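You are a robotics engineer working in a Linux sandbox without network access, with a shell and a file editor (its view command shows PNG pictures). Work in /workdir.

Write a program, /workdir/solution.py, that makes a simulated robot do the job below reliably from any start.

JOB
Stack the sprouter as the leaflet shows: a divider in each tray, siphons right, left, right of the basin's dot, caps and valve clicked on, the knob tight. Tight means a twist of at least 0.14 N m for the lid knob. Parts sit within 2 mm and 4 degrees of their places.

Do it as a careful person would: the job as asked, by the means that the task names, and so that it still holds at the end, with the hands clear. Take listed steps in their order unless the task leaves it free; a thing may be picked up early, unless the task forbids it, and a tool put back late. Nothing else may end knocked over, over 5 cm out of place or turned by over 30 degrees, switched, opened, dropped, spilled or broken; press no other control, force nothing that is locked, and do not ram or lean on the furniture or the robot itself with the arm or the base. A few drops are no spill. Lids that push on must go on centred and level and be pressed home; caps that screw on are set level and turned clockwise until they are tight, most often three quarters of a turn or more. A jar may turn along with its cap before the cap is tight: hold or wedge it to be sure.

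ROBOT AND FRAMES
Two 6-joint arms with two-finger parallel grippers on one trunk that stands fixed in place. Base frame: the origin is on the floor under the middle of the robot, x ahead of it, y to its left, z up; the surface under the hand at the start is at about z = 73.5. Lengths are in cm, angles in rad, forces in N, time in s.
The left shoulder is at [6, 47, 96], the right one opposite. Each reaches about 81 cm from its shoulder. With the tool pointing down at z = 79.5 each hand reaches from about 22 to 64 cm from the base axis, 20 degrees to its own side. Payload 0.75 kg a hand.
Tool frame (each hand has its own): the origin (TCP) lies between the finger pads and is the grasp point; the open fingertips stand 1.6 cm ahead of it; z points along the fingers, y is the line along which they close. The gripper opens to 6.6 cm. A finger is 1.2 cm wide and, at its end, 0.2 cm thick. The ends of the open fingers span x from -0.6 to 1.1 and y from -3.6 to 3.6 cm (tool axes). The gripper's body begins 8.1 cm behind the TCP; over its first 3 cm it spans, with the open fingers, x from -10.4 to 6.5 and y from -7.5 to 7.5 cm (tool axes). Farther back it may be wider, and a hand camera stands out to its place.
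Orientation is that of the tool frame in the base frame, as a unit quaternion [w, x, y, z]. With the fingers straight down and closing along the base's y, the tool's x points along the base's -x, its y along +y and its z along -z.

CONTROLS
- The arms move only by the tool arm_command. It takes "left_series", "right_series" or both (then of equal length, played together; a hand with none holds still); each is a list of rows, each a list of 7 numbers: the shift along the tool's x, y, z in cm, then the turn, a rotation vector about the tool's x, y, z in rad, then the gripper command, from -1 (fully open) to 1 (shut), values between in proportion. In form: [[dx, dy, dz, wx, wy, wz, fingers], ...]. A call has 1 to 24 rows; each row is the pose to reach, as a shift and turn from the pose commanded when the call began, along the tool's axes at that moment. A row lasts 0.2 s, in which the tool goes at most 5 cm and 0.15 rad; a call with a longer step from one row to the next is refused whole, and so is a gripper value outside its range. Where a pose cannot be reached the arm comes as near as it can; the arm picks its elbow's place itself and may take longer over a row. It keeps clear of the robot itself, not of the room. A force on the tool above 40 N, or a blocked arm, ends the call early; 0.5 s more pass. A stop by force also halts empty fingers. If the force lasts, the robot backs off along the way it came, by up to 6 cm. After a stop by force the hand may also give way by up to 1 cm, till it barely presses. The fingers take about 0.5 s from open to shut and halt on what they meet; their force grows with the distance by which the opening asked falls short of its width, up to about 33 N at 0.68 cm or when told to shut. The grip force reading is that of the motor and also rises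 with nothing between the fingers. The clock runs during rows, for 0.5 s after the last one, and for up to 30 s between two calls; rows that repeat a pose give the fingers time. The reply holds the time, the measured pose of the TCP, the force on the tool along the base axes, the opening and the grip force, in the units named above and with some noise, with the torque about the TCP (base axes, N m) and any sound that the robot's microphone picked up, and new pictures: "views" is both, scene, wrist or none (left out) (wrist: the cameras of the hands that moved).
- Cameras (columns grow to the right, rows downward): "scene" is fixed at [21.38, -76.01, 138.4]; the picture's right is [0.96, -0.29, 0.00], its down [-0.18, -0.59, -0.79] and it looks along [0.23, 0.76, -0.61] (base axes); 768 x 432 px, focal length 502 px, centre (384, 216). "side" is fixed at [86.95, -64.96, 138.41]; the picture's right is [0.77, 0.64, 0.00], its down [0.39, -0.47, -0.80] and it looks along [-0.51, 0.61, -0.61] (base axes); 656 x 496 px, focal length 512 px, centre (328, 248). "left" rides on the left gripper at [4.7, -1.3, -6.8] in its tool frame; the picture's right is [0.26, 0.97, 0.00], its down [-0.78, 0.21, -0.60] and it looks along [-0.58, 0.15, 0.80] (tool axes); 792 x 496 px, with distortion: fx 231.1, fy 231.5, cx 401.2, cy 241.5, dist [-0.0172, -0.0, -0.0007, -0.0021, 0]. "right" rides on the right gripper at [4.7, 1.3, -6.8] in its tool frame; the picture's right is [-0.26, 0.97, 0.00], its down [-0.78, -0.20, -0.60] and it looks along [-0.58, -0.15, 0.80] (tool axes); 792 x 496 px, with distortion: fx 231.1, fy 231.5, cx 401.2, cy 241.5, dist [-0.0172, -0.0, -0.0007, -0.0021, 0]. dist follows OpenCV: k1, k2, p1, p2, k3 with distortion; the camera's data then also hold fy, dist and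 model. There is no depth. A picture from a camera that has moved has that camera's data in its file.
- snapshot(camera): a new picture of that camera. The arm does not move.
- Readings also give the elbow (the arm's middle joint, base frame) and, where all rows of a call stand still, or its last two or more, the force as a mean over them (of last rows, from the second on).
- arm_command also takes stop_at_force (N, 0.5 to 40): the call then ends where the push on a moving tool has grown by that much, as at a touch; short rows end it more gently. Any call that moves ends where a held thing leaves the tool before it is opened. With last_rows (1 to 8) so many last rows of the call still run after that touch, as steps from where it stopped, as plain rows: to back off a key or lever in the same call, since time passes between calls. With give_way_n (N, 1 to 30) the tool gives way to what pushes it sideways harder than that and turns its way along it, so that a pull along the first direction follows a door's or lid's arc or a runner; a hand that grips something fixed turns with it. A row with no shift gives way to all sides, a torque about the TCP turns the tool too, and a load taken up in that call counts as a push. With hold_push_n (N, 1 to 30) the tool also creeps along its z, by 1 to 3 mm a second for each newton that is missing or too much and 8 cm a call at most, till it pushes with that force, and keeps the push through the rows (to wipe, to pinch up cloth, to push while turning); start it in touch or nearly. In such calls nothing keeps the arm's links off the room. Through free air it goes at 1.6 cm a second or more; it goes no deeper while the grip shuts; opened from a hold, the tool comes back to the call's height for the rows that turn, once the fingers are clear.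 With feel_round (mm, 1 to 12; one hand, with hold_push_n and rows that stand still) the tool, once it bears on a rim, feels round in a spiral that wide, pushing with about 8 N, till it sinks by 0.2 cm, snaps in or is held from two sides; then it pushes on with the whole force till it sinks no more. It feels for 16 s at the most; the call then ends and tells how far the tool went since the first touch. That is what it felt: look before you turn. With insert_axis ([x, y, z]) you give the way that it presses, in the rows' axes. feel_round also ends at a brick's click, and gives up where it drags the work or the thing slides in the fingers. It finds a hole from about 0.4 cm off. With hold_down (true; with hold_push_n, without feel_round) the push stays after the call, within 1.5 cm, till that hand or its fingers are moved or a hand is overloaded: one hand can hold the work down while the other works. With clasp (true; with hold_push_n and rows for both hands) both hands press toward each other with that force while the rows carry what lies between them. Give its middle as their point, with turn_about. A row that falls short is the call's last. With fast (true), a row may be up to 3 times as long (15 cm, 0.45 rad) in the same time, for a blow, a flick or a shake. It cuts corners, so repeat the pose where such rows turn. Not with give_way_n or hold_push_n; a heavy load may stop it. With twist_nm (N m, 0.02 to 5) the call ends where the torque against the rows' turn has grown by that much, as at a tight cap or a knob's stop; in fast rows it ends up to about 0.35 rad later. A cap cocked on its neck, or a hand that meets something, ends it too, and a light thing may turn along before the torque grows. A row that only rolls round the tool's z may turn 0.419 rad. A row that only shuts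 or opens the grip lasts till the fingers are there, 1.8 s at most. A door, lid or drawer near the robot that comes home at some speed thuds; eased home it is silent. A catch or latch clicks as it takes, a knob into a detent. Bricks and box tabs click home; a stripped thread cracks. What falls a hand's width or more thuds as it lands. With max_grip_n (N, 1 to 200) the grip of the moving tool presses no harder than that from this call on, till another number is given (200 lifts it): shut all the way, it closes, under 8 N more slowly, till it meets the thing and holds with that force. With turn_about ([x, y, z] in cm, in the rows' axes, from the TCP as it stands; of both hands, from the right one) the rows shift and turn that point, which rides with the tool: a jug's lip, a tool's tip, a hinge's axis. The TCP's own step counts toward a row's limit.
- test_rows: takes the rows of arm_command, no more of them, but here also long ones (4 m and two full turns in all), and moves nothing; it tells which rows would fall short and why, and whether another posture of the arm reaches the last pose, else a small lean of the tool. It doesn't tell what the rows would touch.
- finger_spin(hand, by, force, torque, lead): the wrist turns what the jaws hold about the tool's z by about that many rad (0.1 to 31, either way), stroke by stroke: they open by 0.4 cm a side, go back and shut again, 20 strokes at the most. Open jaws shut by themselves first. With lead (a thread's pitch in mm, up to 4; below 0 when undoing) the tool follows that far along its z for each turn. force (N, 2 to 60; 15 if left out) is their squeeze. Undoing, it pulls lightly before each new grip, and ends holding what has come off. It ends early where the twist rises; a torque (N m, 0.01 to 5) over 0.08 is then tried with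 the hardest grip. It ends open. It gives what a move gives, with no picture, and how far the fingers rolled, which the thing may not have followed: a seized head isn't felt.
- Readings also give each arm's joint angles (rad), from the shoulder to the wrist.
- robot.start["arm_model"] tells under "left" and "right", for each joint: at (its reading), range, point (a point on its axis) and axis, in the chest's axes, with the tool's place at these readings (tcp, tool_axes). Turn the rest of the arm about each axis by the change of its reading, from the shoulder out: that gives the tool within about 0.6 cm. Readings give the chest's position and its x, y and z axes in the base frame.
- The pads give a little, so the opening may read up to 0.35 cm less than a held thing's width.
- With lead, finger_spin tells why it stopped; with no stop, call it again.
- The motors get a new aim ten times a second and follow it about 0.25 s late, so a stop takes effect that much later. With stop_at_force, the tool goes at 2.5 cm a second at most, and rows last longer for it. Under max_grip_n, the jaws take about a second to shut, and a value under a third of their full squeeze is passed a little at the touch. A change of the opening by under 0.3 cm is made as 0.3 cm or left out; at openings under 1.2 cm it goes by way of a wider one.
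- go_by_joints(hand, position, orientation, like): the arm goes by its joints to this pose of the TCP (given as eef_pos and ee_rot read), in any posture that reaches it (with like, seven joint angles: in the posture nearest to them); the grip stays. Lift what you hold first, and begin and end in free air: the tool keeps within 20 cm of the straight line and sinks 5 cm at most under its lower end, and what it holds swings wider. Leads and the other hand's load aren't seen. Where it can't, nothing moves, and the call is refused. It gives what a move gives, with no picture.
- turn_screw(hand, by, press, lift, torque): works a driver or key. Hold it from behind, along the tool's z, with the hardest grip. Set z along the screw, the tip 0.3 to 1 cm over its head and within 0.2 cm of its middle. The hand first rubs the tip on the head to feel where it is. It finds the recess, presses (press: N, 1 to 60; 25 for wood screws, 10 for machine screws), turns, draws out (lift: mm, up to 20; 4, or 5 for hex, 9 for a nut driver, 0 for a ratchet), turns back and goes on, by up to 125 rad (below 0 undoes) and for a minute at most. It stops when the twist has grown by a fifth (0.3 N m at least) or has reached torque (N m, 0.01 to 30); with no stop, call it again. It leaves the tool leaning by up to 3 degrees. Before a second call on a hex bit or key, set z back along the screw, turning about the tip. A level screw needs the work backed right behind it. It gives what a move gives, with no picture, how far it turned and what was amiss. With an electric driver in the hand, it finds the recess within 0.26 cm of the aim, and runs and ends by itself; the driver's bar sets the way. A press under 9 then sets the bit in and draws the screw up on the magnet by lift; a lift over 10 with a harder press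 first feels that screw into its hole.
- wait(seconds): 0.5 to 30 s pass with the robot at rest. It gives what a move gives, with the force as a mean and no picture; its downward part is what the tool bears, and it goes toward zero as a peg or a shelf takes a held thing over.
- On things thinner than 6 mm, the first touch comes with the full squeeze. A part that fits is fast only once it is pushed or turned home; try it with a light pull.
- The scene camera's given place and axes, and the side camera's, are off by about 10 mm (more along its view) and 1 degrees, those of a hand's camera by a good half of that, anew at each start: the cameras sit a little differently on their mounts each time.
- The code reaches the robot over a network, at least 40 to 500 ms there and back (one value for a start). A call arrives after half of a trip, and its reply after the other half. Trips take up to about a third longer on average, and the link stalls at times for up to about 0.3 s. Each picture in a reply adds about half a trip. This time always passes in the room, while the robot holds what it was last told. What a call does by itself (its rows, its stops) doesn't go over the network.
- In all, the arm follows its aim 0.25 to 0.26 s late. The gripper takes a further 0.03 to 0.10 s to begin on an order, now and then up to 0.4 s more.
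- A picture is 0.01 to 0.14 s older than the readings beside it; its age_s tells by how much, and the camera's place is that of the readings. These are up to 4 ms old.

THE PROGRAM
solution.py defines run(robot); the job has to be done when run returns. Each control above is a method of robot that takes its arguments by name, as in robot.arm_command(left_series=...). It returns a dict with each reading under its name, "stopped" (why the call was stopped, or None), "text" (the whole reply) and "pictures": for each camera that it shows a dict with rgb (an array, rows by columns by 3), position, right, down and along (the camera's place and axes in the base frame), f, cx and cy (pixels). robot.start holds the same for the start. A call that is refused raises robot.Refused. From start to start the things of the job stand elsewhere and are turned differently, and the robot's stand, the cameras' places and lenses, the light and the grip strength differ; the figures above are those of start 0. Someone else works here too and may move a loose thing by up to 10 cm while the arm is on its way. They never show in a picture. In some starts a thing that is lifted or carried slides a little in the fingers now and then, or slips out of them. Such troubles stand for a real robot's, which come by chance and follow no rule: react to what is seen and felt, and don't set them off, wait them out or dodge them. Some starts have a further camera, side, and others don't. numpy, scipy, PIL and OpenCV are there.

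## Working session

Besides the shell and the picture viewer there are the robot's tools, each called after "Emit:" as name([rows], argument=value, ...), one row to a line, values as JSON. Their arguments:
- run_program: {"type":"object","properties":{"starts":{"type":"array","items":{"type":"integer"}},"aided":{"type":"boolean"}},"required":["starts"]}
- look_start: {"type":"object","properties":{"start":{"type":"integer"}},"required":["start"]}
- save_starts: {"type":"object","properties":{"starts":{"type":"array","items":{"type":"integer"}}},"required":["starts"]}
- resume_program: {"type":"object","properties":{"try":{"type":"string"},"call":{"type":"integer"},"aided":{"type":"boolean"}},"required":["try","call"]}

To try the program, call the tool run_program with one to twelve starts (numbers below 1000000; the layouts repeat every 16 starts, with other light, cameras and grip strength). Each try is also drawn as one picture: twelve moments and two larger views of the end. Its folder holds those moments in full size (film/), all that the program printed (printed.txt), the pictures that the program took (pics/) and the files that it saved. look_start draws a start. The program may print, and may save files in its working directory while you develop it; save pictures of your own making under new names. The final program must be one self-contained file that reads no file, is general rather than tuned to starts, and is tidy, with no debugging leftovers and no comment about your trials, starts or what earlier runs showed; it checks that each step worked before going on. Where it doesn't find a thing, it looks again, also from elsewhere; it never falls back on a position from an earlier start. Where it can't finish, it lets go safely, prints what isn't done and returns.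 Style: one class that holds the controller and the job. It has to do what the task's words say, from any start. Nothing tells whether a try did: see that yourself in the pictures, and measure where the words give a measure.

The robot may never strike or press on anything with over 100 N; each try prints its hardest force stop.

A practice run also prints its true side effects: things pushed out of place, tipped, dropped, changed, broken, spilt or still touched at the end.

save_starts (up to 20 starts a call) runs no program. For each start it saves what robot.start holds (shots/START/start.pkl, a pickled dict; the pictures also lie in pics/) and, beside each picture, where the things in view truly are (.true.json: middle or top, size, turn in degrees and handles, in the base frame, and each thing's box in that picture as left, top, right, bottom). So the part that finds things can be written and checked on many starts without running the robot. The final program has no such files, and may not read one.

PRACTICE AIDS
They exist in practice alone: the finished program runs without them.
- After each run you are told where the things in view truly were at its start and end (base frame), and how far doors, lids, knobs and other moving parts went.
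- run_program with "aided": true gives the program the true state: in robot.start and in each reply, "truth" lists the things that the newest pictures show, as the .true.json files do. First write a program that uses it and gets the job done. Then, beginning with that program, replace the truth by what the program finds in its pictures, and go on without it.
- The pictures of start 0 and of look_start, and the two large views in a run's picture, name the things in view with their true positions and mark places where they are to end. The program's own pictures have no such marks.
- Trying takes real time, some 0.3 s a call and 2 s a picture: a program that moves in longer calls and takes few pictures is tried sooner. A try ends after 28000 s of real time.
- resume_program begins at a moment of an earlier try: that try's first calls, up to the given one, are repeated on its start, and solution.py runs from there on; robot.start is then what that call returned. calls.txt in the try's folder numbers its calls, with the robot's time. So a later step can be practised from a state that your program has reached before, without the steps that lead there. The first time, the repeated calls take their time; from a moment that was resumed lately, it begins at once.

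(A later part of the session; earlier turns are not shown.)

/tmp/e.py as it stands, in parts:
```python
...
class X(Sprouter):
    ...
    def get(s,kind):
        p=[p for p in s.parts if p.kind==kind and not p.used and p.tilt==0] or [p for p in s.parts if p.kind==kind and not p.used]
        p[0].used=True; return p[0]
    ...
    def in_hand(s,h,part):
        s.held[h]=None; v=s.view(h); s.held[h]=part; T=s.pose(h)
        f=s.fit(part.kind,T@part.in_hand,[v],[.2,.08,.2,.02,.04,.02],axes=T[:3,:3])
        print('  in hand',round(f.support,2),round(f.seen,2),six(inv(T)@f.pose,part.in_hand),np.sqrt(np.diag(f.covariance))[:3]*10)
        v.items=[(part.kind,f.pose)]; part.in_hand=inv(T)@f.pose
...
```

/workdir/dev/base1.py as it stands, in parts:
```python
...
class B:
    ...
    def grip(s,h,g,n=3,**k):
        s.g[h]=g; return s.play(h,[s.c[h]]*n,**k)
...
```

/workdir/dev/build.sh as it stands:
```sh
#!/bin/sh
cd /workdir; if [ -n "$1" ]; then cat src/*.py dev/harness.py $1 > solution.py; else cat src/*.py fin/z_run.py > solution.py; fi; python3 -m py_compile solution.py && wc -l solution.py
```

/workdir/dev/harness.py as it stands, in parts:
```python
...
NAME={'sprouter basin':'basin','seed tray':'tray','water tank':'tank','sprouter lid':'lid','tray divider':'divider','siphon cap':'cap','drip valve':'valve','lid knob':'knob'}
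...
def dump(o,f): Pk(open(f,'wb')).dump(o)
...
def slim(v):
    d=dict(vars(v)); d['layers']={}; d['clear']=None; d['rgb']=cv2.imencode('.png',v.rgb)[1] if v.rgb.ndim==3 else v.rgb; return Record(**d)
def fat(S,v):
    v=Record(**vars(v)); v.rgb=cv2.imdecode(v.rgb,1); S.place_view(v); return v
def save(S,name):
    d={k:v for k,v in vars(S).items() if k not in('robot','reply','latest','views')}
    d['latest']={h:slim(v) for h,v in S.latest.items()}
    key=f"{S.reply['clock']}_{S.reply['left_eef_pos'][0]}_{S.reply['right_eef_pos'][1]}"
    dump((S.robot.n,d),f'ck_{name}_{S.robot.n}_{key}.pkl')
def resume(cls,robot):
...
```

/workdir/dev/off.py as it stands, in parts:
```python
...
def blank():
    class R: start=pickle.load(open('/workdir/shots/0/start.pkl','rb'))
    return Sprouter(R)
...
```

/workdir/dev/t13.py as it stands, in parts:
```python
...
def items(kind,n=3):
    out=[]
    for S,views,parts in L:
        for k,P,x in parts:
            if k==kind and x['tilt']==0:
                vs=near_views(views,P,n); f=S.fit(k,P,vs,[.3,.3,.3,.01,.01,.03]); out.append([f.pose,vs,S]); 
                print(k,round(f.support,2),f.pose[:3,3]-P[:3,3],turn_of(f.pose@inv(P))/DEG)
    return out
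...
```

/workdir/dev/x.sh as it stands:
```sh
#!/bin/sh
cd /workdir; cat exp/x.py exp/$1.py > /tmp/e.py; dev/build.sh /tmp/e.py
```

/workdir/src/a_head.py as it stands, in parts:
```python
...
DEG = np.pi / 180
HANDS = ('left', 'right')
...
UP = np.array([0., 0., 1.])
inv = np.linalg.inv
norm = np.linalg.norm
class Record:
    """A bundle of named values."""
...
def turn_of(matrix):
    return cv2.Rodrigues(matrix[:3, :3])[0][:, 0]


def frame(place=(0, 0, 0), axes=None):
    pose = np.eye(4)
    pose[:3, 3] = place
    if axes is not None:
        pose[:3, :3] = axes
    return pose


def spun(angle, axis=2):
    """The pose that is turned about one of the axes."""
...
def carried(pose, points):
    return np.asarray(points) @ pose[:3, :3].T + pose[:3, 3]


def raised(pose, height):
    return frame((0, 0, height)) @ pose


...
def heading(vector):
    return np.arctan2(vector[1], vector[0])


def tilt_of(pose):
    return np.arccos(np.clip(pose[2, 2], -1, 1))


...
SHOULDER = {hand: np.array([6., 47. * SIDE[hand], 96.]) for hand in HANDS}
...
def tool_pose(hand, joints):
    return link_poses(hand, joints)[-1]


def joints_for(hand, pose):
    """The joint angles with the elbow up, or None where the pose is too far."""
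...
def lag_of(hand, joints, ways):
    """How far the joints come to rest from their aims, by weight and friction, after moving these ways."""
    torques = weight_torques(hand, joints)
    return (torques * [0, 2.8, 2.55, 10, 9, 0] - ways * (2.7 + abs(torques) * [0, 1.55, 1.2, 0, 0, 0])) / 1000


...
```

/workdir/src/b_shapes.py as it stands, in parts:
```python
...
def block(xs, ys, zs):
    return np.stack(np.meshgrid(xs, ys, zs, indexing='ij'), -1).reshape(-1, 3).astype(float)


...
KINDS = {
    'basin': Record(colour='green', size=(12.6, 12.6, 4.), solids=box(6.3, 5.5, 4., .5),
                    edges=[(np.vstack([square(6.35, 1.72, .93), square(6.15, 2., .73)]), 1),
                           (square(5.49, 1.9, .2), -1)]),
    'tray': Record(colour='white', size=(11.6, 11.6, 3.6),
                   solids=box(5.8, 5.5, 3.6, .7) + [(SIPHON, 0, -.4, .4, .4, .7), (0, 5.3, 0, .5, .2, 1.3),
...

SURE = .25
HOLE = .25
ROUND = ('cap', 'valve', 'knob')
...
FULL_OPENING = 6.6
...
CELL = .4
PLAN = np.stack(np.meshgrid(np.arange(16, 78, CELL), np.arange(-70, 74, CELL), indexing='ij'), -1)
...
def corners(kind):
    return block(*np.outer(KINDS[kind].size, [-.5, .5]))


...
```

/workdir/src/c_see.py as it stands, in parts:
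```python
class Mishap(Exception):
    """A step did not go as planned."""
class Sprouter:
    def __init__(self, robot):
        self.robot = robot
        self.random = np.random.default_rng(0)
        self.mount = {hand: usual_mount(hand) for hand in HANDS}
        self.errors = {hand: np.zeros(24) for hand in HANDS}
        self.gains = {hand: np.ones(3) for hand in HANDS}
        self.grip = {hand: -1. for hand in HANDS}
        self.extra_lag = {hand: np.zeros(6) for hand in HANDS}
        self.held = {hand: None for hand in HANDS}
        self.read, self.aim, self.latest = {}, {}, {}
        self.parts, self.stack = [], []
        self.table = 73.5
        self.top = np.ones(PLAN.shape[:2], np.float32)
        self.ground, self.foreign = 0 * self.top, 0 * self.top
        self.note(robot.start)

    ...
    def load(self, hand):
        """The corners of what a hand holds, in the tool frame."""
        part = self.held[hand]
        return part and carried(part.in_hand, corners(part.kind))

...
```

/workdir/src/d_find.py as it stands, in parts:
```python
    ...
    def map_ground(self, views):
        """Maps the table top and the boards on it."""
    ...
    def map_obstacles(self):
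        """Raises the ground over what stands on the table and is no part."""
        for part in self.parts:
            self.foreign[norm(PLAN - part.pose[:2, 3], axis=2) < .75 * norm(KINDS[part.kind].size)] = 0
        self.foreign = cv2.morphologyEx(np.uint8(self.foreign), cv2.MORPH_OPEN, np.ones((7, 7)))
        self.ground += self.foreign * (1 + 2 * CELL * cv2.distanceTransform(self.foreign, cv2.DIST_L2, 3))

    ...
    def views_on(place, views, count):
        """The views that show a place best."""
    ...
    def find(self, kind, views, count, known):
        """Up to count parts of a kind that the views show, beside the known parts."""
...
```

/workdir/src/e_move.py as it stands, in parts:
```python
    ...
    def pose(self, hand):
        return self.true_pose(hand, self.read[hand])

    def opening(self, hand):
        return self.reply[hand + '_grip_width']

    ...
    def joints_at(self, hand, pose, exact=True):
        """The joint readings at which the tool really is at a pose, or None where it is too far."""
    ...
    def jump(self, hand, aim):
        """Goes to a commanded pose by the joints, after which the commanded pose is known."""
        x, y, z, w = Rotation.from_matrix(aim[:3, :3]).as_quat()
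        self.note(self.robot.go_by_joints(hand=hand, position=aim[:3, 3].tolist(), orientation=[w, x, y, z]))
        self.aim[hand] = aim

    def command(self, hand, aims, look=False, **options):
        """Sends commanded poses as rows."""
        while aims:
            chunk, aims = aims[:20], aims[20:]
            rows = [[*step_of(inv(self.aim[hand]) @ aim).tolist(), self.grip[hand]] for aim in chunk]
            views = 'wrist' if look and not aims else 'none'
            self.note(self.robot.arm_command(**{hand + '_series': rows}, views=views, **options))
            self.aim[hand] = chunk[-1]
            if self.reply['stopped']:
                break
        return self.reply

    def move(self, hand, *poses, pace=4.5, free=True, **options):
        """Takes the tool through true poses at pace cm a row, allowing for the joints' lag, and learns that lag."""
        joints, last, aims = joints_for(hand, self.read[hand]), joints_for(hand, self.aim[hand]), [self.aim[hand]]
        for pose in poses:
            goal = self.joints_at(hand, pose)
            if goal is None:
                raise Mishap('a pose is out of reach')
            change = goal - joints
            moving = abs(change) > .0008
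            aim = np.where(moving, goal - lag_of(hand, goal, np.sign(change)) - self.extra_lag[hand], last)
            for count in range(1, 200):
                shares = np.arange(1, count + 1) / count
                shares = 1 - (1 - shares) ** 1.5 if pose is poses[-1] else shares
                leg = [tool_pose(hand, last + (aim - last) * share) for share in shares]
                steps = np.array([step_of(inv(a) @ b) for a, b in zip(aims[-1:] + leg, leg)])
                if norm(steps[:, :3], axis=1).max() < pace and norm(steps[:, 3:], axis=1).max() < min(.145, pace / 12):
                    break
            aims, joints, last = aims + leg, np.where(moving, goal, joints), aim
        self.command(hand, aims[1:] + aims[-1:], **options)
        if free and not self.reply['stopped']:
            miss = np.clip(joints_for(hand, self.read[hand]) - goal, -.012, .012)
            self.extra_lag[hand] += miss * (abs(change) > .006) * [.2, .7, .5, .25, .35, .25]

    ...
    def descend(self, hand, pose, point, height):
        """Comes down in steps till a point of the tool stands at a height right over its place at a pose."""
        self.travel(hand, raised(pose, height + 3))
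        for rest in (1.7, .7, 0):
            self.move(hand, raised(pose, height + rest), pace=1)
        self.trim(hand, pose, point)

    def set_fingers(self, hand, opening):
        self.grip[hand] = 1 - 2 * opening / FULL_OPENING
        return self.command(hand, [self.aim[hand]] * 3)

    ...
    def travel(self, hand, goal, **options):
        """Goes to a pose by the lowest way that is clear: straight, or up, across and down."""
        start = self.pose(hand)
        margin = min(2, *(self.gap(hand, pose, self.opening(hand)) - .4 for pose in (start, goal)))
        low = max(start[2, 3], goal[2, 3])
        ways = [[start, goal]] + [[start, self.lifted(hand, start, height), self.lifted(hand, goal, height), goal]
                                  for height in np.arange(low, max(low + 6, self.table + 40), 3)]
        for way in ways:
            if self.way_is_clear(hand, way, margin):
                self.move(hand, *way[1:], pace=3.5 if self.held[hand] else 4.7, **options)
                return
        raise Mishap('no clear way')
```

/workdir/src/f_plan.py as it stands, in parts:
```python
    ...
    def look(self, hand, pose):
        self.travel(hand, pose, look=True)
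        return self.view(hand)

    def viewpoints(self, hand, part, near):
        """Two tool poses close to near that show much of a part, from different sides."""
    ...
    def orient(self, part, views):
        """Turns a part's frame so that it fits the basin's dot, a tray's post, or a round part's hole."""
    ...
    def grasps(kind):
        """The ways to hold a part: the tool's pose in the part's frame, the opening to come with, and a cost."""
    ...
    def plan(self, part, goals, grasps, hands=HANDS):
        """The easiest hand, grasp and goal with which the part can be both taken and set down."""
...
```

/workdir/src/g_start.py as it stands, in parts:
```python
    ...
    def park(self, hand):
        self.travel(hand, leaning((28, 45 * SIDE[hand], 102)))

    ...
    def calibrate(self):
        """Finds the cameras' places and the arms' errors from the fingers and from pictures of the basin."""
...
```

View /workdir/v/a.png

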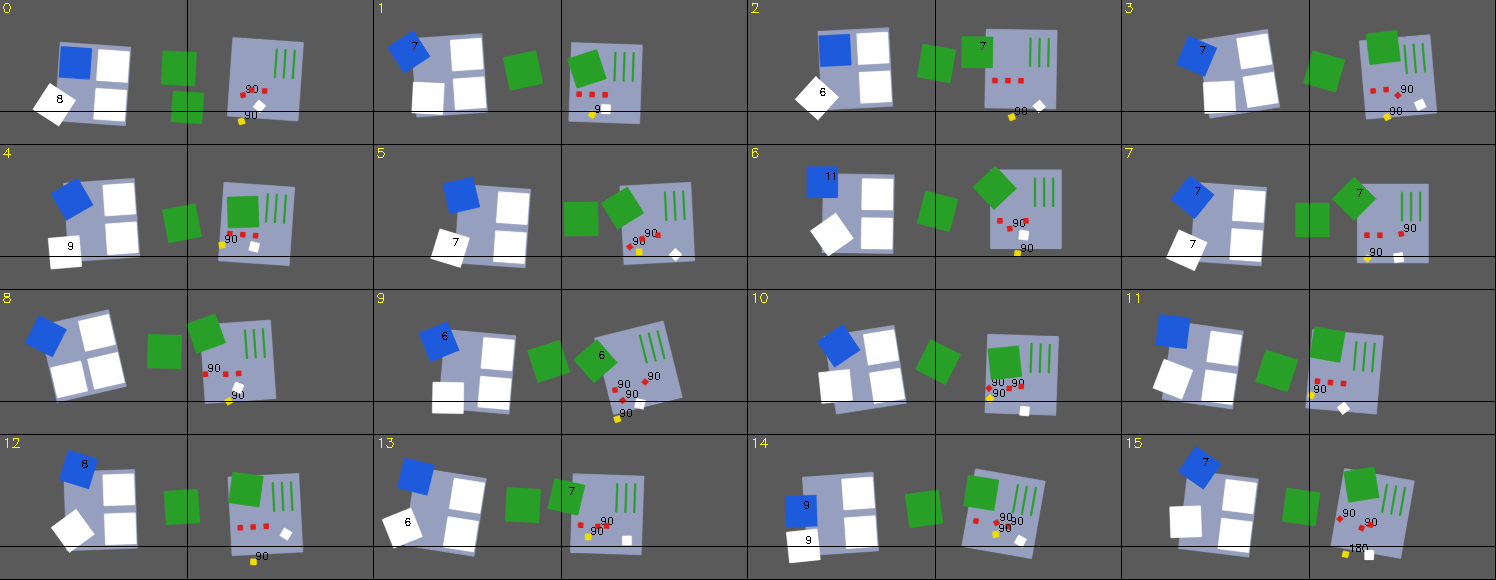

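View /workdir/start0/pics/000_scene.png

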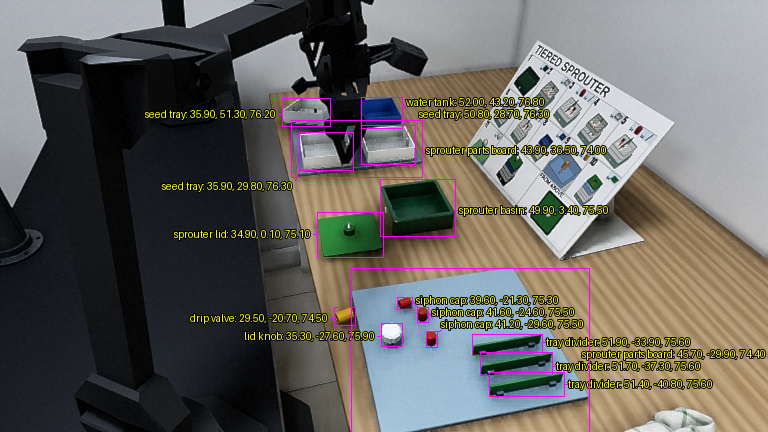

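```bash
cd /workdir; python3 - <<'EOF'
import re
def sub(f,a,b):
    s=open(f).read(); assert a in s,(f,a); open(f,'w').write(s.replace(a,b))
sub('src/e_move.py','''            self.aim[hand] = chunk[-1]
            if self.reply['stopped']:
                break
''','''            self.aim[hand] = chunk[-1]
            if self.reply['stopped'] or 'hold_push_n' in options:
                joints = joints_for(hand, self.read[hand])
                self.aim[hand] = tool_pose(hand, joints - lag_of(hand, joints, 0) - self.extra_lag[hand])
                self.adrift.add(hand)
                break
''')
sub('src/e_move.py','''        self.aim[hand] = aim

    def command''','''        self.aim[hand] = aim
        self.adrift.discard(hand)

    def command''')
sub('src/e_move.py',"if free and not self.reply['stopped']:","if free and hand not in self.adrift:")
sub('src/e_move.py','''        start = self.pose(hand)
        margin''','''        if hand in self.adrift:
            self.jump(hand, self.aim[hand])
        start = self.pose(hand)
        margin''')
sub('src/c_see.py',"        self.read, self.aim, self.latest = {}, {}, {}\n","        self.read, self.aim, self.latest, self.adrift = {}, {}, {}, set()\n")
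sub('src/b_shapes.py',"SURE = .25\n","COUNTS = {'basin': 1, 'tank': 1, 'tray': 3, 'lid': 1, 'divider': 3, 'cap': 3, 'valve': 1, 'knob': 1}\nSURE = .25\n")
EOF
cat >> src/g_start.py <<'EOF'

    def take_stock(self, basin, views):
        """Finds the ground and all the parts."""
        self.map_ground(views)
        self.parts = [Record(kind='basin', pose=basin)]
        for kind, count in COUNTS.items():
            if kind != 'basin':
                self.parts += self.find(kind, views, count, self.parts)
        for part in self.parts:
            self.orient(part, self.views_on(part.pose[:3, 3], views, 6))
        self.map_obstacles()
EOF
cat > exp/x.py <<'EOF'
def six(a,b):
    return np.r_[(a[:3,3]-b[:3,3])*10,turn_of(a[:3,:3]@b[:3,:3].T)/DEG].round(1)
def f6(a,b): return ' '.join(f'{x:g}' for x in six(a,b)+0.)
MOVES=[]
class X(Sprouter):
    def move(s,h,*P,**k):
        q0=joints_for(h,s.read[h]); a0=joints_for(h,s.aim[h]); r=super().move(h,*P,**k)
        MOVES.append((s.robot.n,h,q0,a0,s.joints_at(h,P[-1]),joints_for(h,s.aim[h]),joints_for(h,s.read[h]),0,six(s.pose(h),P[-1]),s.held[h] and s.held[h].kind)); return r
    def view(s,h):
        v=super().view(h); v.n=s.robot.n; s.views.append(v); return v
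    def note(s,r):
        super().note(r); t=s.extra()
        if t: print('  >',getattr(s.robot,'n',0),t[:260])
        return r
    def extra(s):
        return ' | '.join(l for l in s.reply['text'].split('\n') if l and not l.startswith(('left_','right_','chest','clock','left j','right j','Picture','picture'))) if s.reply['clock'] else ''
    def say(s,h,tag=''):
        print(' ',tag,s.robot.n,'F',s.reply.get(h+'_mean force',s.reply[h+'_force']),'w',s.opening(h))
def done(S):
    dump([slim(v) for v in S.views],'views.pkl'); dump((S.robot.log,S.mount,S.errors,S.gains),'log.pkl'); dump(MOVES,'moves.pkl')
def run(robot):
    S,res=resume(X,robot); S.views=[]
    try: job(S)
    except Exception:
        import traceback; print(traceback.format_exc()[-700:])
    finally: done(S)
EOF
cat > exp/e5.py <<'EOF'
def job(S):
    t=time.time(); P,views=S.calibrate(); t1=time.time(); S.take_stock(P,views); tr=S.robot.start['truth']
    B=[x for x in tr if x['name']=='sprouter basin'][0]; dy=(heading(P[:3,0])-B['yaw']*DEG+np.pi/4)%(np.pi/2)-np.pi/4
    S.W=frame(P[:3,3])@spun(dy)@frame(-np.array(B['centre'])); S.truth=tr
    print(len(S.parts),'parts',[round(float(p.score),2) for p in S.parts[1:]],len(S.last_misses),round(S.last_misses.max(),1),round(time.time()-t1))
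    print('miss',max(min(norm(p.pose[:3,3]-carried(S.W,x['centre'])) for x in tr if NAME.get(x['name'])==p.kind) for p in S.parts).round(2))
    del S.last_fits; save(S,'stock')
EOF
dev/x.sh e5; grep -n "text" runs/010_start5/printed.txt | head -3; python3 - <<'EOF'
import pickle,types
class U(pickle.Unpickler):
    pass
log=pickle.load(open('/workdir/runs/010_start5/log.pkl','rb'))[0]
for n,k,a,o in log:
    if 'hold_push_n' in a or n==41: print(n,a,o['text'])
EOF
```

```text
1090 solution.py
41 {'views': 'wrist'} clock: 113.5
left_eef_pos: [27.81, 45.1, 101.95]
left_ee_rot: [0.0, -0.002, 1.0, 0.0]
left_force: [0.6, 0.0, -0.2]
left_moment: [0.0, 0.04, 0.03]
left_grip_width: 6.6
left_grasp_force: 0.0
left_joint angles: [0.087, -0.457, 0.0, 2.149, 0.0, 1.45, 0.089]
left_elbow: [-1.91, 47.69, 125.59]
right_eef_pos: [47.61, -13.53, 81.22]
right_ee_rot: [0.009, 1.0, 0.012, 0.004]
right_force: [8.2, 7.9, -2.6]
right_moment: [-0.12, 0.15, 0.0]
right_grip_width: 6.6
right_grasp_force: 0.1
right_joint angles: [0.684, 0.805, 0.0, 1.154, -0.021, 1.189, -2.475]
right_elbow: [25.89, -30.69, 112.52]
right joints allow a turn about the tool's z of: [5.411, -0.524]
chest position: [0.0, 0.0, 96.01]
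chest axes: [[1.0, 0.0, 0.0], [0.0, 1.0, 0.0], [0.0, 0.0, 1.0]]
96 {'views': 'none', 'hold_push_n': 25, 'feel_round': 3} clock: 239.1
left_eef_pos: [27.38, 44.61, 101.86]
left_ee_rot: [-0.01, -0.013, 1.0, -0.026]
left_force: [0.6, 0.2, -0.4]
left_mean force: [0.93, -0.21, 0.0]
left_moment: [-0.02, 0.01, -0.01]
left_grip_width: 6.6
left_grasp_force: 0.1
left_joint angles: [0.063, -0.459, 0.0, 2.154, 0.054, 1.464, 0.08]
left_elbow: [-1.91, 47.51, 125.51]
right_eef_pos: [34.34, -6.64, 75.7]
right_ee_rot: [-0.002, 0.877, -0.481, -0.016]
right_force: [1.7, 3.0, 10.8]
right_mean force: [0.24, -0.56, 8.84]
right_moment: [-0.24, 0.03, 0.0]
right_grip_width: 1.39
right_grasp_force: 32.9
right_joint angles: [0.946, 0.77, 0.0, 1.435, 0.04, 0.939, -1.218]
right_elbow: [20.7, -26.61, 113.4]
right joints allow a turn about the tool's z of: [4.189, -1.745]
the right tool went since the first touch: [0.01, 0.05, -0.02]
chest position: [-0.02, 0.0, 96.01]
chest axes: [[1.0, 0.0, 0.0002], [0.0, 1.0, 0.0], [-0.0002, 0.0, 1.0]]
```

Emit:
run_program(starts=[0,1,2,9,13,15], aided=true)

```text
start 0: the program ran to its end; ended at 108 s after 39 calls; force stops 0; side effects: none; picture: runs/012_start0/film.png
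truly, at the start (base frame, cm): sprouter basin middle [49.9, 3.4, 75.5], turned -93.0 degrees; seed tray middle [35.9, 29.8, 76.3], turned -94.0 degrees; tray divider middle [51.9, -33.9, 75.6], turned -94.0 degrees; seed tray middle [35.9, 51.3, 76.2], turned 57.0 degrees; tray divider middle [51.7, -37.3, 75.6], turned -94.0 degrees; seed tray middle [50.8, 28.7, 76.3], turned -94.0 degrees; tray divider middle [51.4, -40.8, 75.6], turned -94.0 degrees; water tank middle [52.0, 43.2, 76.8], turned -94.0 degrees; sprouter lid middle [34.9, 0.1, 75.1], turned 86.0 degrees; siphon cap middle [39.6, -21.3, 75.3], turned 9.0 degrees; siphon cap middle [41.6, -24.6, 75.5], turned -94.0 degrees; siphon cap middle [41.2, -29.6, 75.5], turned -94.0 degrees; drip valve middle [29.5, -20.7, 74.5], turned 15.0 degrees; lid knob middle [35.3, -27.6, 75.9], turned 51.0 degrees; sprouter parts board middle [45.7, -29.9, 74.4], turned -94.0 degrees; sprouter parts board middle [43.9, 36.5, 74.0], turned -94.0 degrees
truly, at the end (base frame, cm): sprouter basin middle [49.9, 3.4, 75.5], turned -93.0 degrees; seed tray middle [35.9, 29.8, 76.3], turned -94.0 degrees; tray divider middle [51.9, -33.9, 75.6], turned -94.0 degrees; seed tray middle [35.9, 51.3, 76.2], turned 57.0 degrees; tray divider middle [51.7, -37.3, 75.6], turned -94.0 degrees; seed tray middle [50.8, 28.7, 76.3], turned -94.0 degrees; tray divider middle [51.4, -40.8, 75.6], turned -94.0 degrees; water tank middle [52.0, 43.2, 76.8], turned -94.0 degrees; sprouter lid middle [34.9, 0.1, 75.1], turned 86.0 degrees; siphon cap middle [39.6, -21.3, 75.3], turned 9.0 degrees; siphon cap middle [41.6, -24.6, 75.5], turned -94.0 degrees; siphon cap middle [41.2, -29.6, 75.5], turned -94.0 degrees; drip valve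 middle [29.5, -20.7, 74.5], turned 15.0 degrees; lid knob middle [35.3, -27.6, 75.9], turned 51.0 degrees; sprouter parts board middle [43.9, 36.5, 74.0], turned -94.0 degrees; sprouter parts board middle [45.7, -29.9, 74.4], turned -94.0 degrees
14 parts [0.42, 0.71, 0.64, 0.58, 0.62, 0.65, 0.58, 0.52, 0.62, 0.6, 0.58, 0.51, 0.67] 20 1.9 5
miss 0.33

start 1: the program ran to its end; ended at 104 s after 36 calls; force stops 0; side effects: none; picture: runs/012_start1/film.png
truly, at the start (base frame, cm): sprouter basin middle [49.1, 14.9, 75.5], turned -78.0 degrees; seed tray middle [40.3, 35.4, 76.3], turned -86.0 degrees; tray divider middle [50.6, -20.5, 75.6], turned -92.0 degrees; seed tray middle [38.4, 51.4, 76.3], turned 87.0 degrees; tray divider middle [50.5, -24.0, 75.6], turned -92.0 degrees; seed tray middle [55.2, 36.5, 76.3], turned -86.0 degrees; tray divider middle [50.4, -27.5, 75.6], turned -92.0 degrees; water tank middle [56.2, 58.8, 76.6], turned 123.0 degrees; sprouter lid middle [49.7, -9.7, 76.1], turned -72.0 degrees; siphon cap middle [40.0, -6.7, 75.5], turned -92.0 degrees; siphon cap middle [39.8, -11.7, 75.5], turned -92.0 degrees; siphon cap middle [39.7, -16.7, 75.5], turned -92.0 degrees; drip valve middle [32.1, -11.7, 75.5], turned 146.0 degrees; lid knob middle [34.2, -17.0, 75.9], turned -3.0 degrees; sprouter parts board middle [44.2, -16.9, 74.4], turned -92.0 degrees; sprouter parts board middle [47.2, 43.2, 74.0], turned -86.0 degrees
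truly, at the end (base frame, cm): sprouter basin middle [49.1, 14.9, 75.5], turned -78.0 degrees; seed tray middle [40.3, 35.4, 76.3], turned -86.0 degrees; tray divider middle [50.6, -20.5, 75.6], turned -92.0 degrees; seed tray middle [38.4, 51.4, 76.3], turned 87.0 degrees; tray divider middle [50.5, -24.0, 75.6], turned -92.0 degrees; seed tray middle [55.2, 36.5, 76.3], turned -86.0 degrees; tray divider middle [50.4, -27.5, 75.6], turned -92.0 degrees; water tank middle [56.2, 58.8, 76.6], turned 123.0 degrees; sprouter lid middle [49.7, -9.7, 76.1], turned -72.0 degrees; siphon cap middle [40.0, -6.7, 75.5], turned -92.0 degrees; siphon cap middle [39.8, -11.7, 75.5], turned -92.0 degrees; siphon cap middle [39.7, -16.7, 75.5], turned -92.0 degrees; drip valve middle [32.1, -11.7, 75.5], turned 146.0 degrees; lid knob middle [34.2, -17.0, 75.9], turned -3.0 degrees; sprouter parts board middle [47.2, 43.2, 74.0], turned -86.0 degrees; sprouter parts board middle [44.2, -16.9, 74.4], turned -92.0 degrees
14 parts [0.41, 0.63, 0.62, 0.62, 0.74, 0.57, 0.43, 0.41, 0.58, 0.54, 0.54, 0.6, 0.63] 20 1.9 5
miss 0.39

start 2: the program ran to its end; ended at 106 s after 39 calls; force stops 0; side effects: none; picture: runs/012_start2/film.png
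truly, at the start (base frame, cm): sprouter basin middle [51.8, -0.3, 75.5], turned -100.0 degrees; seed tray middle [42.7, 23.2, 76.3], turned -87.0 degrees; tray divider middle [56.1, -36.4, 75.6], turned -91.0 degrees; seed tray middle [38.4, 45.7, 76.1], turned 48.0 degrees; tray divider middle [56.0, -39.9, 75.6], turned -91.0 degrees; seed tray middle [57.6, 24.1, 76.3], turned -87.0 degrees; tray divider middle [56.0, -43.4, 75.6], turned -91.0 degrees; water tank middle [56.8, 38.7, 76.8], turned -87.0 degrees; sprouter lid middle [56.1, -16.0, 75.8], turned 179.0 degrees; siphon cap middle [45.2, -22.8, 75.5], turned -91.0 degrees; siphon cap middle [45.2, -27.8, 75.5], turned -91.0 degrees; siphon cap middle [45.1, -32.8, 75.5], turned -91.0 degrees; drip valve middle [31.1, -29.3, 74.5], turned -159.0 degrees; lid knob middle [35.3, -39.8, 75.9], turned 40.0 degrees; sprouter parts board middle [49.6, -32.8, 74.4], turned -91.0 degrees; sprouter parts board middle [49.7, 30.9, 74.0], turned -87.0 degrees
truly, at the end (base frame, cm): sprouter basin middle [51.8, -0.3, 75.5], turned -100.0 degrees; seed tray middle [42.7, 23.2, 76.3], turned -87.0 degrees; tray divider middle [56.1, -36.4, 75.6], turned -91.0 degrees; seed tray middle [38.4, 45.7, 76.1], turned 48.0 degrees; tray divider middle [56.0, -39.9, 75.6], turned -91.0 degrees; seed tray middle [57.6, 24.1, 76.3], turned -87.0 degrees; tray divider middle [56.0, -43.4, 75.6], turned -91.0 degrees; water tank middle [56.8, 38.7, 76.8], turned -87.0 degrees; sprouter lid middle [56.1, -16.0, 75.8], turned 179.0 degrees; siphon cap middle [45.2, -22.8, 75.5], turned -91.0 degrees; siphon cap middle [45.2, -27.8, 75.5], turned -91.0 degrees; siphon cap middle [45.1, -32.8, 75.5], turned -91.0 degrees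; drip valve middle [31.1, -29.3, 74.5], turned -159.0 degrees; lid knob middle [35.3, -39.8, 75.9], turned 40.0 degrees; sprouter parts board middle [49.6, -32.8, 74.4], turned -91.0 degrees; sprouter parts board middle [49.7, 30.9, 74.0], turned -87.0 degrees
14 parts [0.39, 0.58, 0.55, 0.5, 0.74, 0.54, 0.54, 0.41, 0.54, 0.48, 0.4, 0.54, 0.48] 18 4.4 5
miss 0.39

start 9: the program ran to its end; ended at 103 s after 38 calls; force stops 0; side effects: none; picture: runs/012_start9/film.png
truly, at the start (base frame, cm): sprouter basin middle [48.7, 5.0, 75.5], turned -72.0 degrees; seed tray middle [36.6, 25.8, 76.3], turned -95.0 degrees; tray divider middle [53.5, -31.4, 75.6], turned -76.0 degrees; seed tray middle [34.7, 43.7, 76.3], turned 179.0 degrees; tray divider middle [54.3, -34.8, 75.6], turned -76.0 degrees; seed tray middle [51.5, 24.6, 76.3], turned -95.0 degrees; tray divider middle [55.1, -38.2, 75.6], turned -76.0 degrees; water tank middle [56.3, 47.2, 76.6], turned 22.0 degrees; sprouter lid middle [48.8, -13.0, 75.9], turned 41.0 degrees; siphon cap middle [37.7, -20.5, 75.3], turned 6.0 degrees; siphon cap middle [33.7, -23.5, 75.3], turned 35.0 degrees; siphon cap middle [40.8, -32.1, 75.3], turned 53.0 degrees; drip valve middle [26.5, -21.4, 74.5], turned -162.0 degrees; lid knob middle [32.4, -30.1, 75.9], turned 77.0 degrees; sprouter parts board middle [46.3, -29.5, 74.4], turned -76.0 degrees; sprouter parts board middle [44.7, 32.5, 74.0], turned -95.0 degrees
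truly, at the end (base frame, cm): sprouter basin middle [48.7, 5.0, 75.5], turned -72.0 degrees; seed tray middle [36.6, 25.8, 76.3], turned -95.0 degrees; tray divider middle [53.5, -31.4, 75.6], turned -76.0 degrees; seed tray middle [34.7, 43.7, 76.3], turned 179.0 degrees; tray divider middle [54.3, -34.8, 75.6], turned -76.0 degrees; seed tray middle [51.5, 24.6, 76.3], turned -95.0 degrees; tray divider middle [55.1, -38.2, 75.6], turned -76.0 degrees; water tank middle [56.3, 47.2, 76.6], turned 22.0 degrees; sprouter lid middle [48.8, -13.0, 75.9], turned 41.0 degrees; siphon cap middle [37.7, -20.5, 75.3], turned 6.0 degrees; siphon cap middle [33.7, -23.5, 75.3], turned 35.0 degrees; siphon cap middle [40.8, -32.1, 75.3], turned 53.0 degrees; drip valve middle [26.5, -21.4, 74.5], turned -162.0 degrees; lid knob middle [32.4, -30.1, 75.9], turned 77.0 degrees; sprouter parts board middle [44.7, 32.5, 74.0], turned -95.0 degrees; sprouter parts board middle [46.3, -29.5, 74.4], turned -76.0 degrees
14 parts [0.43, 0.67, 0.58, 0.53, 0.68, 0.61, 0.59, 0.57, 0.5, 0.5, 0.46, 0.54, 0.6] 20 2.2 5
miss 0.56

start 13: the program ran to its end; ended at 113 s after 37 calls; force stops 0; side effects: none; picture: runs/012_start13/film.png
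truly, at the start (base frame, cm): sprouter basin middle [49.2, 14.9, 75.5], turned -93.0 degrees; seed tray middle [38.0, 38.8, 76.3], turned -99.0 degrees; tray divider middle [52.1, -21.2, 75.6], turned -92.0 degrees; seed tray middle [40.4, 61.3, 76.1], turned -158.0 degrees; tray divider middle [52.0, -24.7, 75.6], turned -92.0 degrees; seed tray middle [52.8, 36.4, 76.3], turned -99.0 degrees; tray divider middle [51.9, -28.1, 75.6], turned -92.0 degrees; water tank middle [60.2, 56.1, 76.8], turned -14.0 degrees; sprouter lid middle [52.4, -1.8, 75.9], turned -13.0 degrees; siphon cap middle [41.5, -7.3, 75.5], turned -92.0 degrees; siphon cap middle [41.0, -13.9, 75.3], turned 179.0 degrees; siphon cap middle [41.2, -17.3, 75.5], turned -92.0 degrees; drip valve middle [37.0, -10.2, 75.5], turned 91.0 degrees; lid knob middle [35.6, -25.1, 75.9], turned -89.0 degrees; sprouter parts board middle [45.7, -17.5, 74.4], turned -92.0 degrees; sprouter parts board middle [46.6, 44.8, 74.0], turned -99.0 degrees
truly, at the end (base frame, cm): sprouter basin middle [49.2, 14.9, 75.5], turned -93.0 degrees; seed tray middle [38.0, 38.8, 76.3], turned -99.0 degrees; tray divider middle [52.1, -21.2, 75.6], turned -92.0 degrees; seed tray middle [40.4, 61.3, 76.1], turned -158.0 degrees; tray divider middle [52.0, -24.7, 75.6], turned -92.0 degrees; seed tray middle [52.8, 36.4, 76.3], turned -99.0 degrees; tray divider middle [51.9, -28.1, 75.6], turned -92.0 degrees; water tank middle [60.2, 56.1, 76.8], turned -14.0 degrees; sprouter lid middle [52.4, -1.8, 75.9], turned -13.0 degrees; siphon cap middle [41.5, -7.3, 75.5], turned -92.0 degrees; siphon cap middle [41.0, -13.9, 75.3], turned 179.0 degrees; siphon cap middle [41.2, -17.3, 75.5], turned -92.0 degrees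; drip valve middle [37.0, -10.2, 75.5], turned 91.0 degrees; lid knob middle [35.6, -25.1, 75.9], turned -89.0 degrees; sprouter parts board middle [46.6, 44.8, 74.0], turned -99.0 degrees; sprouter parts board middle [45.7, -17.5, 74.4], turned -92.0 degrees
14 parts [0.41, 0.58, 0.58, 0.5, 0.78, 0.54, 0.5, 0.45, 0.61, 0.54, 0.52, 0.62, 0.68] 21 2.5 5
miss 0.38

start 15: the program ran to its end; ended at 111 s after 41 calls; force stops 0; side effects: none; picture: runs/012_start15/film.png
truly, at the start (base frame, cm): sprouter basin middle [48.5, 3.3, 75.5], turned -98.0 degrees; seed tray middle [37.6, 28.7, 76.3], turned -97.0 degrees; tray divider middle [51.8, -28.8, 75.6], turned -100.0 degrees; seed tray middle [42.8, 47.7, 76.3], turned -88.0 degrees; tray divider middle [51.2, -32.3, 75.6], turned -100.0 degrees; seed tray middle [52.5, 27.0, 76.3], turned -97.0 degrees; tray divider middle [50.6, -35.7, 75.6], turned -100.0 degrees; water tank middle [63.6, 42.3, 76.6], turned 145.0 degrees; sprouter lid middle [57.1, -19.9, 76.1], turned -81.0 degrees; siphon cap middle [43.9, -11.6, 75.3], turned 142.0 degrees; siphon cap middle [40.4, -20.0, 75.3], turned -22.0 degrees; siphon cap middle [41.6, -23.4, 75.5], turned -100.0 degrees; drip valve middle [30.3, -13.8, 74.9], turned 166.0 degrees; lid knob middle [30.0, -22.9, 74.9], turned 0.0 degrees; sprouter parts board middle [46.0, -24.2, 74.4], turned -100.0 degrees; sprouter parts board middle [45.9, 35.1, 74.0], turned -97.0 degrees
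truly, at the end (base frame, cm): sprouter basin middle [48.5, 3.3, 75.5], turned -98.0 degrees; seed tray middle [37.6, 28.7, 76.3], turned -97.0 degrees; tray divider middle [51.8, -28.8, 75.6], turned -100.0 degrees; seed tray middle [42.8, 47.7, 76.3], turned -88.0 degrees; tray divider middle [51.2, -32.3, 75.6], turned -100.0 degrees; seed tray middle [52.5, 27.0, 76.3], turned -97.0 degrees; tray divider middle [50.6, -35.7, 75.6], turned -100.0 degrees; water tank middle [63.6, 42.3, 76.6], turned 145.0 degrees; sprouter lid middle [57.1, -19.9, 76.1], turned -81.0 degrees; siphon cap middle [43.9, -11.6, 75.3], turned 142.0 degrees; siphon cap middle [40.4, -20.0, 75.3], turned -22.0 degrees; siphon cap middle [41.6, -23.4, 75.5], turned -100.0 degrees; drip valve middle [30.3, -13.8, 74.9], turned 166.0 degrees; lid knob middle [30.0, -22.9, 74.9], turned 0.0 degrees; sprouter parts board middle [45.9, 35.1, 74.0], turned -97.0 degrees; sprouter parts board middle [46.0, -24.2, 74.4], turned -100.0 degrees
14 parts [0.4, 0.7, 0.59, 0.58, 0.74, 0.6, 0.59, 0.54, 0.58, 0.55, 0.52, 0.54, 0.54] 21 2.0 5
miss 0.49
```

```bash
cd /workdir
cat > src/h_handle.py <<'EOF'

    # ---- Handling ----

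    def use(self, hand):
        """Gets the other arm out of the way."""
        other = HANDS[hand == 'left']
        if abs(self.read[other][1, 3]) < 40 or self.read[other][2, 3] < 97:
            self.park(other)

    def place_part(self, part, pose):
        """Notes where a part is; the stack moves as one."""
        shift = pose @ inv(part.pose)
        for member in self.stack if part in self.stack else [part]:
            member.pose = shift @ member.pose

    def measure(self, hand, part, near):
        """Looks at a part from two sides, close to a tool pose."""
        views = [self.look(hand, pose) for pose in self.viewpoints(hand, part, near)]
        found = self.refine(part.kind, part.pose, views)
        found.views = views
        return found

    def locate(self, hand, part, near):
        found = self.measure(hand, part, near)
        if found.score < SURE:
            raise Mishap(f'the {part.kind} is not where it was')
        self.place_part(part, found.pose)
        return found.views

    def grab(self, part, plan):
        """Takes a part and lifts it."""
        hand, goal = plan.hand, part.pose @ plan.grasp.pose
        self.grip[hand] = 1 - 2 * plan.grasp.opening / FULL_OPENING
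        self.travel(hand, raised(goal, 5))
        self.move(hand, raised(goal, 2.6), pace=1, look=True)
        found = self.refine(part.kind, part.pose, [self.view(hand)], .25, .01)
        if found.score < SURE or norm(found.pose[:2, 3] - part.pose[:2, 3]) > .4:
            raise Mishap(f'the {part.kind} has moved')
        self.move(hand, goal, pace=1)
        self.set_fingers(hand, 0)
        part.in_hand = inv(self.pose(hand)) @ part.pose
        self.held[hand] = part
        self.move(hand, raised(self.pose(hand), .3), raised(self.pose(hand), 4), pace=1.2, look=True)

    def let_go(self, hand, extra=1.2):
        part = self.held[hand]
        part.pose = self.pose(hand) @ part.in_hand
        self.set_fingers(hand, self.opening(hand) + extra)
        self.held[hand] = None
        self.move(hand, raised(self.pose(hand), .3), raised(self.pose(hand), 5), pace=1.5, free=False)

    def free_places(self, kind, spared, margin):
        """Level poses on bare ground where a part of this kind has room."""
        size = KINDS[kind].size
        taken = np.uint8(self.top < 1) | np.uint8(self.ground > 1.01)
        taken |= np.uint8(cv2.morphologyEx(self.ground, cv2.MORPH_GRADIENT, np.ones((2, 2))) > .5)
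        for part in self.parts:
            if part not in spared:
                cells = (carried(part.pose, corners(part.kind))[:, 1::-1] - PLAN[0, 0, ::-1]) / CELL
                cv2.fillConvexPoly(taken, cv2.convexHull(cells.round().astype(np.int32)), 1)
        offsets = np.arange(-30, 31) * CELL
        grid, poses = block(offsets, offsets, [0]).reshape(61, 61, 3), []
        for yaw in np.array([0] if kind in ROUND else [0, -8, 8, -16, 16]) * DEG:
            kernel = np.uint8((abs(carried(spun(-yaw), grid)[..., :2]) < size[1] / 2 + margin).all(2))
            free = cv2.dilate(taken, kernel, borderValue=1)[::2, ::2] == 0
            poses += [frame((*place, self.table + ground + size[2] / 2)) @ spun(yaw)
                      for place, ground in zip(PLAN[::2, ::2][free], self.ground[::2, ::2][free])]
        return poses
EOF
cat > exp/e6.py <<'EOF'
class X(X):
    def refine(s,kind,pose,views,*a):
        f=super().refine(kind,pose,views,*a)
        for v in views: v.items=[(kind,f.pose)]
        print(f'  fit {s.robot.n} {kind}/{len(views)} {f.score:.2f} seen {f.seen:.2f}:',f6(f.pose,pose)); return f
def turns(P,n): return [P@spun(k*2*np.pi/n) for k in range(n)]
def get(S,kind):
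    c=[p for p in S.parts if p.kind==kind and p not in S.stack]
    return min(c,key=lambda p:tilt_of(p.pose)+p.pose[0,3]/1000)
def take(S,part,goals):
    G=S.grasps(part.kind); p=S.plan(part,goals,G); h=p.hand; S.use(h); S.grip[h]=-1.
    print(part.kind,h,'cost',round(p.cost,2),'call',S.robot.n)
    for k in range(2):
        try:
            S.locate(h,part,part.pose@p.grasp.pose); p=S.plan(part,goals,G,[h]); S.grab(part,p); break
        except Mishap as e:
            print('  ',e); S.grip[h]=-1.; V=[S.look(h,frame((0,0,z))@part.pose@p.grasp.pose) for z in (12,20)]
            part.pose=S.find(part.kind,V,1,[q for q in S.parts if q is not part])[0].pose; S.orient(part,V); p=S.plan(part,goals,G,[h])
    S.say(h,'held'); S.held[h]=None; S.view(h).items=[(part.kind,S.pose(h)@part.in_hand)]; S.held[h]=part
    return p
def over(S,p,part,base,height):
    h=p.hand; rel=inv(base.pose)@p.goal
    S.locate(h,base,p.goal@inv(part.in_hand)); goal=base.pose@rel; T=goal@inv(part.in_hand)
    S.descend(h,T,part.in_hand[:3,3],height); print('  hover',f6(S.pose(h)@part.in_hand,goal)); return T,goal
def after(S,h,part,goal,T):
    S.let_go(h); S.grip[h]=-1.; part.pose=goal; part.pose=S.measure(h,part,T).pose; S.stack.append(part); save(S,part.kind+str(len(S.stack)))
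def basin(S):
    B=S.parts[0]; G=min(S.free_places('basin',[B],.8),key=lambda P:max(norm(P[:2,3]-SHOULDER[h][:2]) for h in HANDS))@spun(-np.pi/2); print(G[:3,3],heading(G[:3,0])/DEG)
    p=take(S,B,[G]); h=p.hand; T=G@inv(B.in_hand); S.descend(h,T,B.in_hand[:3,3],.6); S.move(h,raised(T,-.4),pace=1,free=False); print('  down',f6(S.pose(h),T)); after(S,h,B,G,T)
def box_on(S,kind,dz,yaws):
    base=[p for p in S.stack if p.kind in('basin','tray','tank')][-1]; t=get(S,kind); B=S.stack[0].pose
    p=take(S,t,[frame(base.pose[:3,3]+dz*UP,B[:3,:3])@spun(y) for y in yaws]); h=p.hand
    T,goal=over(S,p,t,base,1.)
    S.move(h,raised(T,-.4),pace=1,free=False); print('  down',f6(S.pose(h)@t.in_hand,goal)); S.say(h); after(S,h,t,goal,T); return t
def push(S,h,T,n=3,**k):
    S.command(h,[S.aim[h]]*n,insert_axis=(-S.pose(h)[2,:3]).tolist(),**k); print('  pushed',f6(S.pose(h),T)); S.say(h)
def small(S,kind,rel,n,height,**k):
    base=[p for p in S.stack if p.kind in('tray','tank','lid')][-1]; c=get(S,kind)
    p=take(S,c,turns(base.pose@frame(rel),n)); h=p.hand
    T,goal=over(S,p,c,base,height); save(S,'over'+kind); push(S,h,T,**k); after(S,h,c,goal,T)
def job(S):
    basin(S); box_on(S,'tray',3.6,[0])
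    small(S,'cap',(3,0,-.1),12,2.,hold_push_n=25,feel_round=3)
    small(S,'divider',(0,0,0),2,3.1,hold_push_n=8,feel_round=3)
    box_on(S,'tray',3.2,[np.pi])
EOF
dev/x.sh e6; cat > dev/tp.py <<'EOF'
exec(open('/workdir/dev/off.py').read()); exec(open('/workdir/dev/harness.py').read())
def ck(pat):
    f=sorted(glob.glob(f'/workdir/runs/{pat}*.pkl'))[-1]; S=blank(); n,d=load(f); vars(S).update(d); S.latest={h:fat(S,v) for h,v in S.latest.items()}; return S
if __name__=='__main__':
  for s in (0,1,2,9,13,15):
    S=ck(f'012_start{s}/ck_stock'); B=S.parts[0]; t=time.time()
    F=S.free_places('basin',[p for p in S.parts if p.kind in('basin','lid')],.8); G=min(F,key=lambda P:max(norm(P[:2,3]-SHOULDER[h][:2]) for h in HANDS))
    print(s,len(F),G[:3,3],heading(G[:3,0])/DEG,[round(norm(G[:2,3]-SHOULDER[h][:2])) for h in HANDS],round(time.time()-t,2),S.table, B.pose[:3,3],heading(B.pose[:3,0])/DEG)
EOF
export OMP_NUM_THREADS=1 OPENBLAS_NUM_THREADS=1; python3 dev/tp.py
```

```text
1196 solution.py
0 6464 [33.6  -0.4  75.67] 0.0 [55, 54] 0.1 73.66667990100383 [49.91  3.94 75.67] -92.34584452714235
1 4804 [32.8   5.2  75.67] 0.0 [50, 59] 0.07 73.67382478790822 [49.12 14.97 75.67] -78.50880639912317
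2 6249 [36.8  -0.4  75.53] 0.0 [57, 56] 0.09 73.53037169897883 [51.38 -0.43 75.53] 80.40053529168529
9 5139 [32.8   4.4  75.72] 0.0 [50, 58] 0.08 73.72206975394458 [48.17  4.58 75.72] -161.79083480713695
13 4752 [32.8   4.4  75.68] 0.0 [50, 58] 0.07 73.6782298795204 [49.22 14.99 75.68] 177.3895705097652
15 5664 [32.8  -0.4  75.83] 0.0 [54, 54] 0.08 73.82605712614543 [48.47  3.11 75.83] -98.57651711508343
```

```bash
cd /workdir; python3 - <<'EOF'
def sub(f,a,b):
    s=open(f).read(); assert a in s,(f,a); open(f,'w').write(s.replace(a,b))
sub('src/g_start.py',"self.orient(part, self.views_on(part.pose[:3, 3], views, 6))","self.orient(part, self.views_on(part.pose[:3, 3], views, len(views) if part.kind == 'basin' else 6))")
sub('exp/e6.py',"B=S.parts[0]; G=","B=S.parts[0]; B.pose=min(turns(B.pose,4),key=lambda P:P[1,0]); G=")
EOF
dev/x.sh e6; cat > /tmp/t.py <<'EOF'
exec(open('/workdir/dev/tp.py').read().split("if __name__")[0])
for s in (0,1,2,9,13,15):
    S=ck(f'012_start{s}/ck_stock'); V=[fat(S,v) for v in load(f'runs/012_start{s}/views.pkl')]; B=S.parts[0]
    S.orient(B,V); o=[(round(heading(B.pose[:3,0])/DEG),np.round(S.last_merits,1).tolist())]
    for p in S.parts:
        if p.kind=='tray': S.orient(p,S.views_on(p.pose[:3,3],V,6)); o.append((round(heading(p.pose[:3,0])/DEG),np.round(S.last_merits,1).tolist()))
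    print(s,o)
EOF
python3 /tmp/t.py
```

```text
1196 solution.py
0 [(-92, [1.6, 0.1, 0.0, 0.0]), (-94, [2.0999999046325684, 0.10000000149011612, 0.10000000149011612, 0.10000000149011612]), (57, [1.5, 0.20000000298023224, 0.0, -0.0]), (-94, [2.0, 0.20000000298023224, 0.20000000298023224, 0.10000000149011612])]
1 [(-79, [1.9, 0.0, 0.0, 0.0]), (-86, [1.7000000476837158, 0.20000000298023224, 0.4000000059604645, 0.0]), (87, [1.600000023841858, 0.10000000149011612, 0.10000000149011612, 0.0]), (-86, [1.2999999523162842, 0.10000000149011612, 0.10000000149011612, -0.0])]
2 [(-100, [0.0, 0.0, 1.4, 0.1]), (-87, [1.600000023841858, 0.0, 0.20000000298023224, 0.0]), (48, [1.100000023841858, 0.20000000298023224, 0.10000000149011612, -0.0]), (-86, [1.7000000476837158, 0.10000000149011612, 0.20000000298023224, 0.0])]
9 [(-72, [0.0, 1.6, 0.0, 0.0]), (179, [1.5, -0.0, 0.10000000149011612, 0.10000000149011612]), (-95, [1.7000000476837158, 0.10000000149011612, 0.0, 0.0]), (-95, [1.7000000476837158, 0.10000000149011612, 0.10000000149011612, 0.10000000149011612])]
13 [(-93, [0.2, 1.4, 0.1, 0.0]), (81, [2.200000047683716, 0.0, 1.7999999523162842, 0.10000000149011612]), (-99, [1.7999999523162842, 0.20000000298023224, 0.0, -0.0]), (-157, [1.899999976158142, -0.0, 0.20000000298023224, 0.10000000149011612])]
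15 [(-99, [1.4, 0.1, 0.0, 0.1]), (-97, [1.899999976158142, 0.10000000149011612, 0.20000000298023224, 0.0]), (-97, [1.7999999523162842, 0.0, 0.10000000149011612, -0.0]), (-88, [1.7000000476837158, 0.0, 0.0, -0.0])]
```

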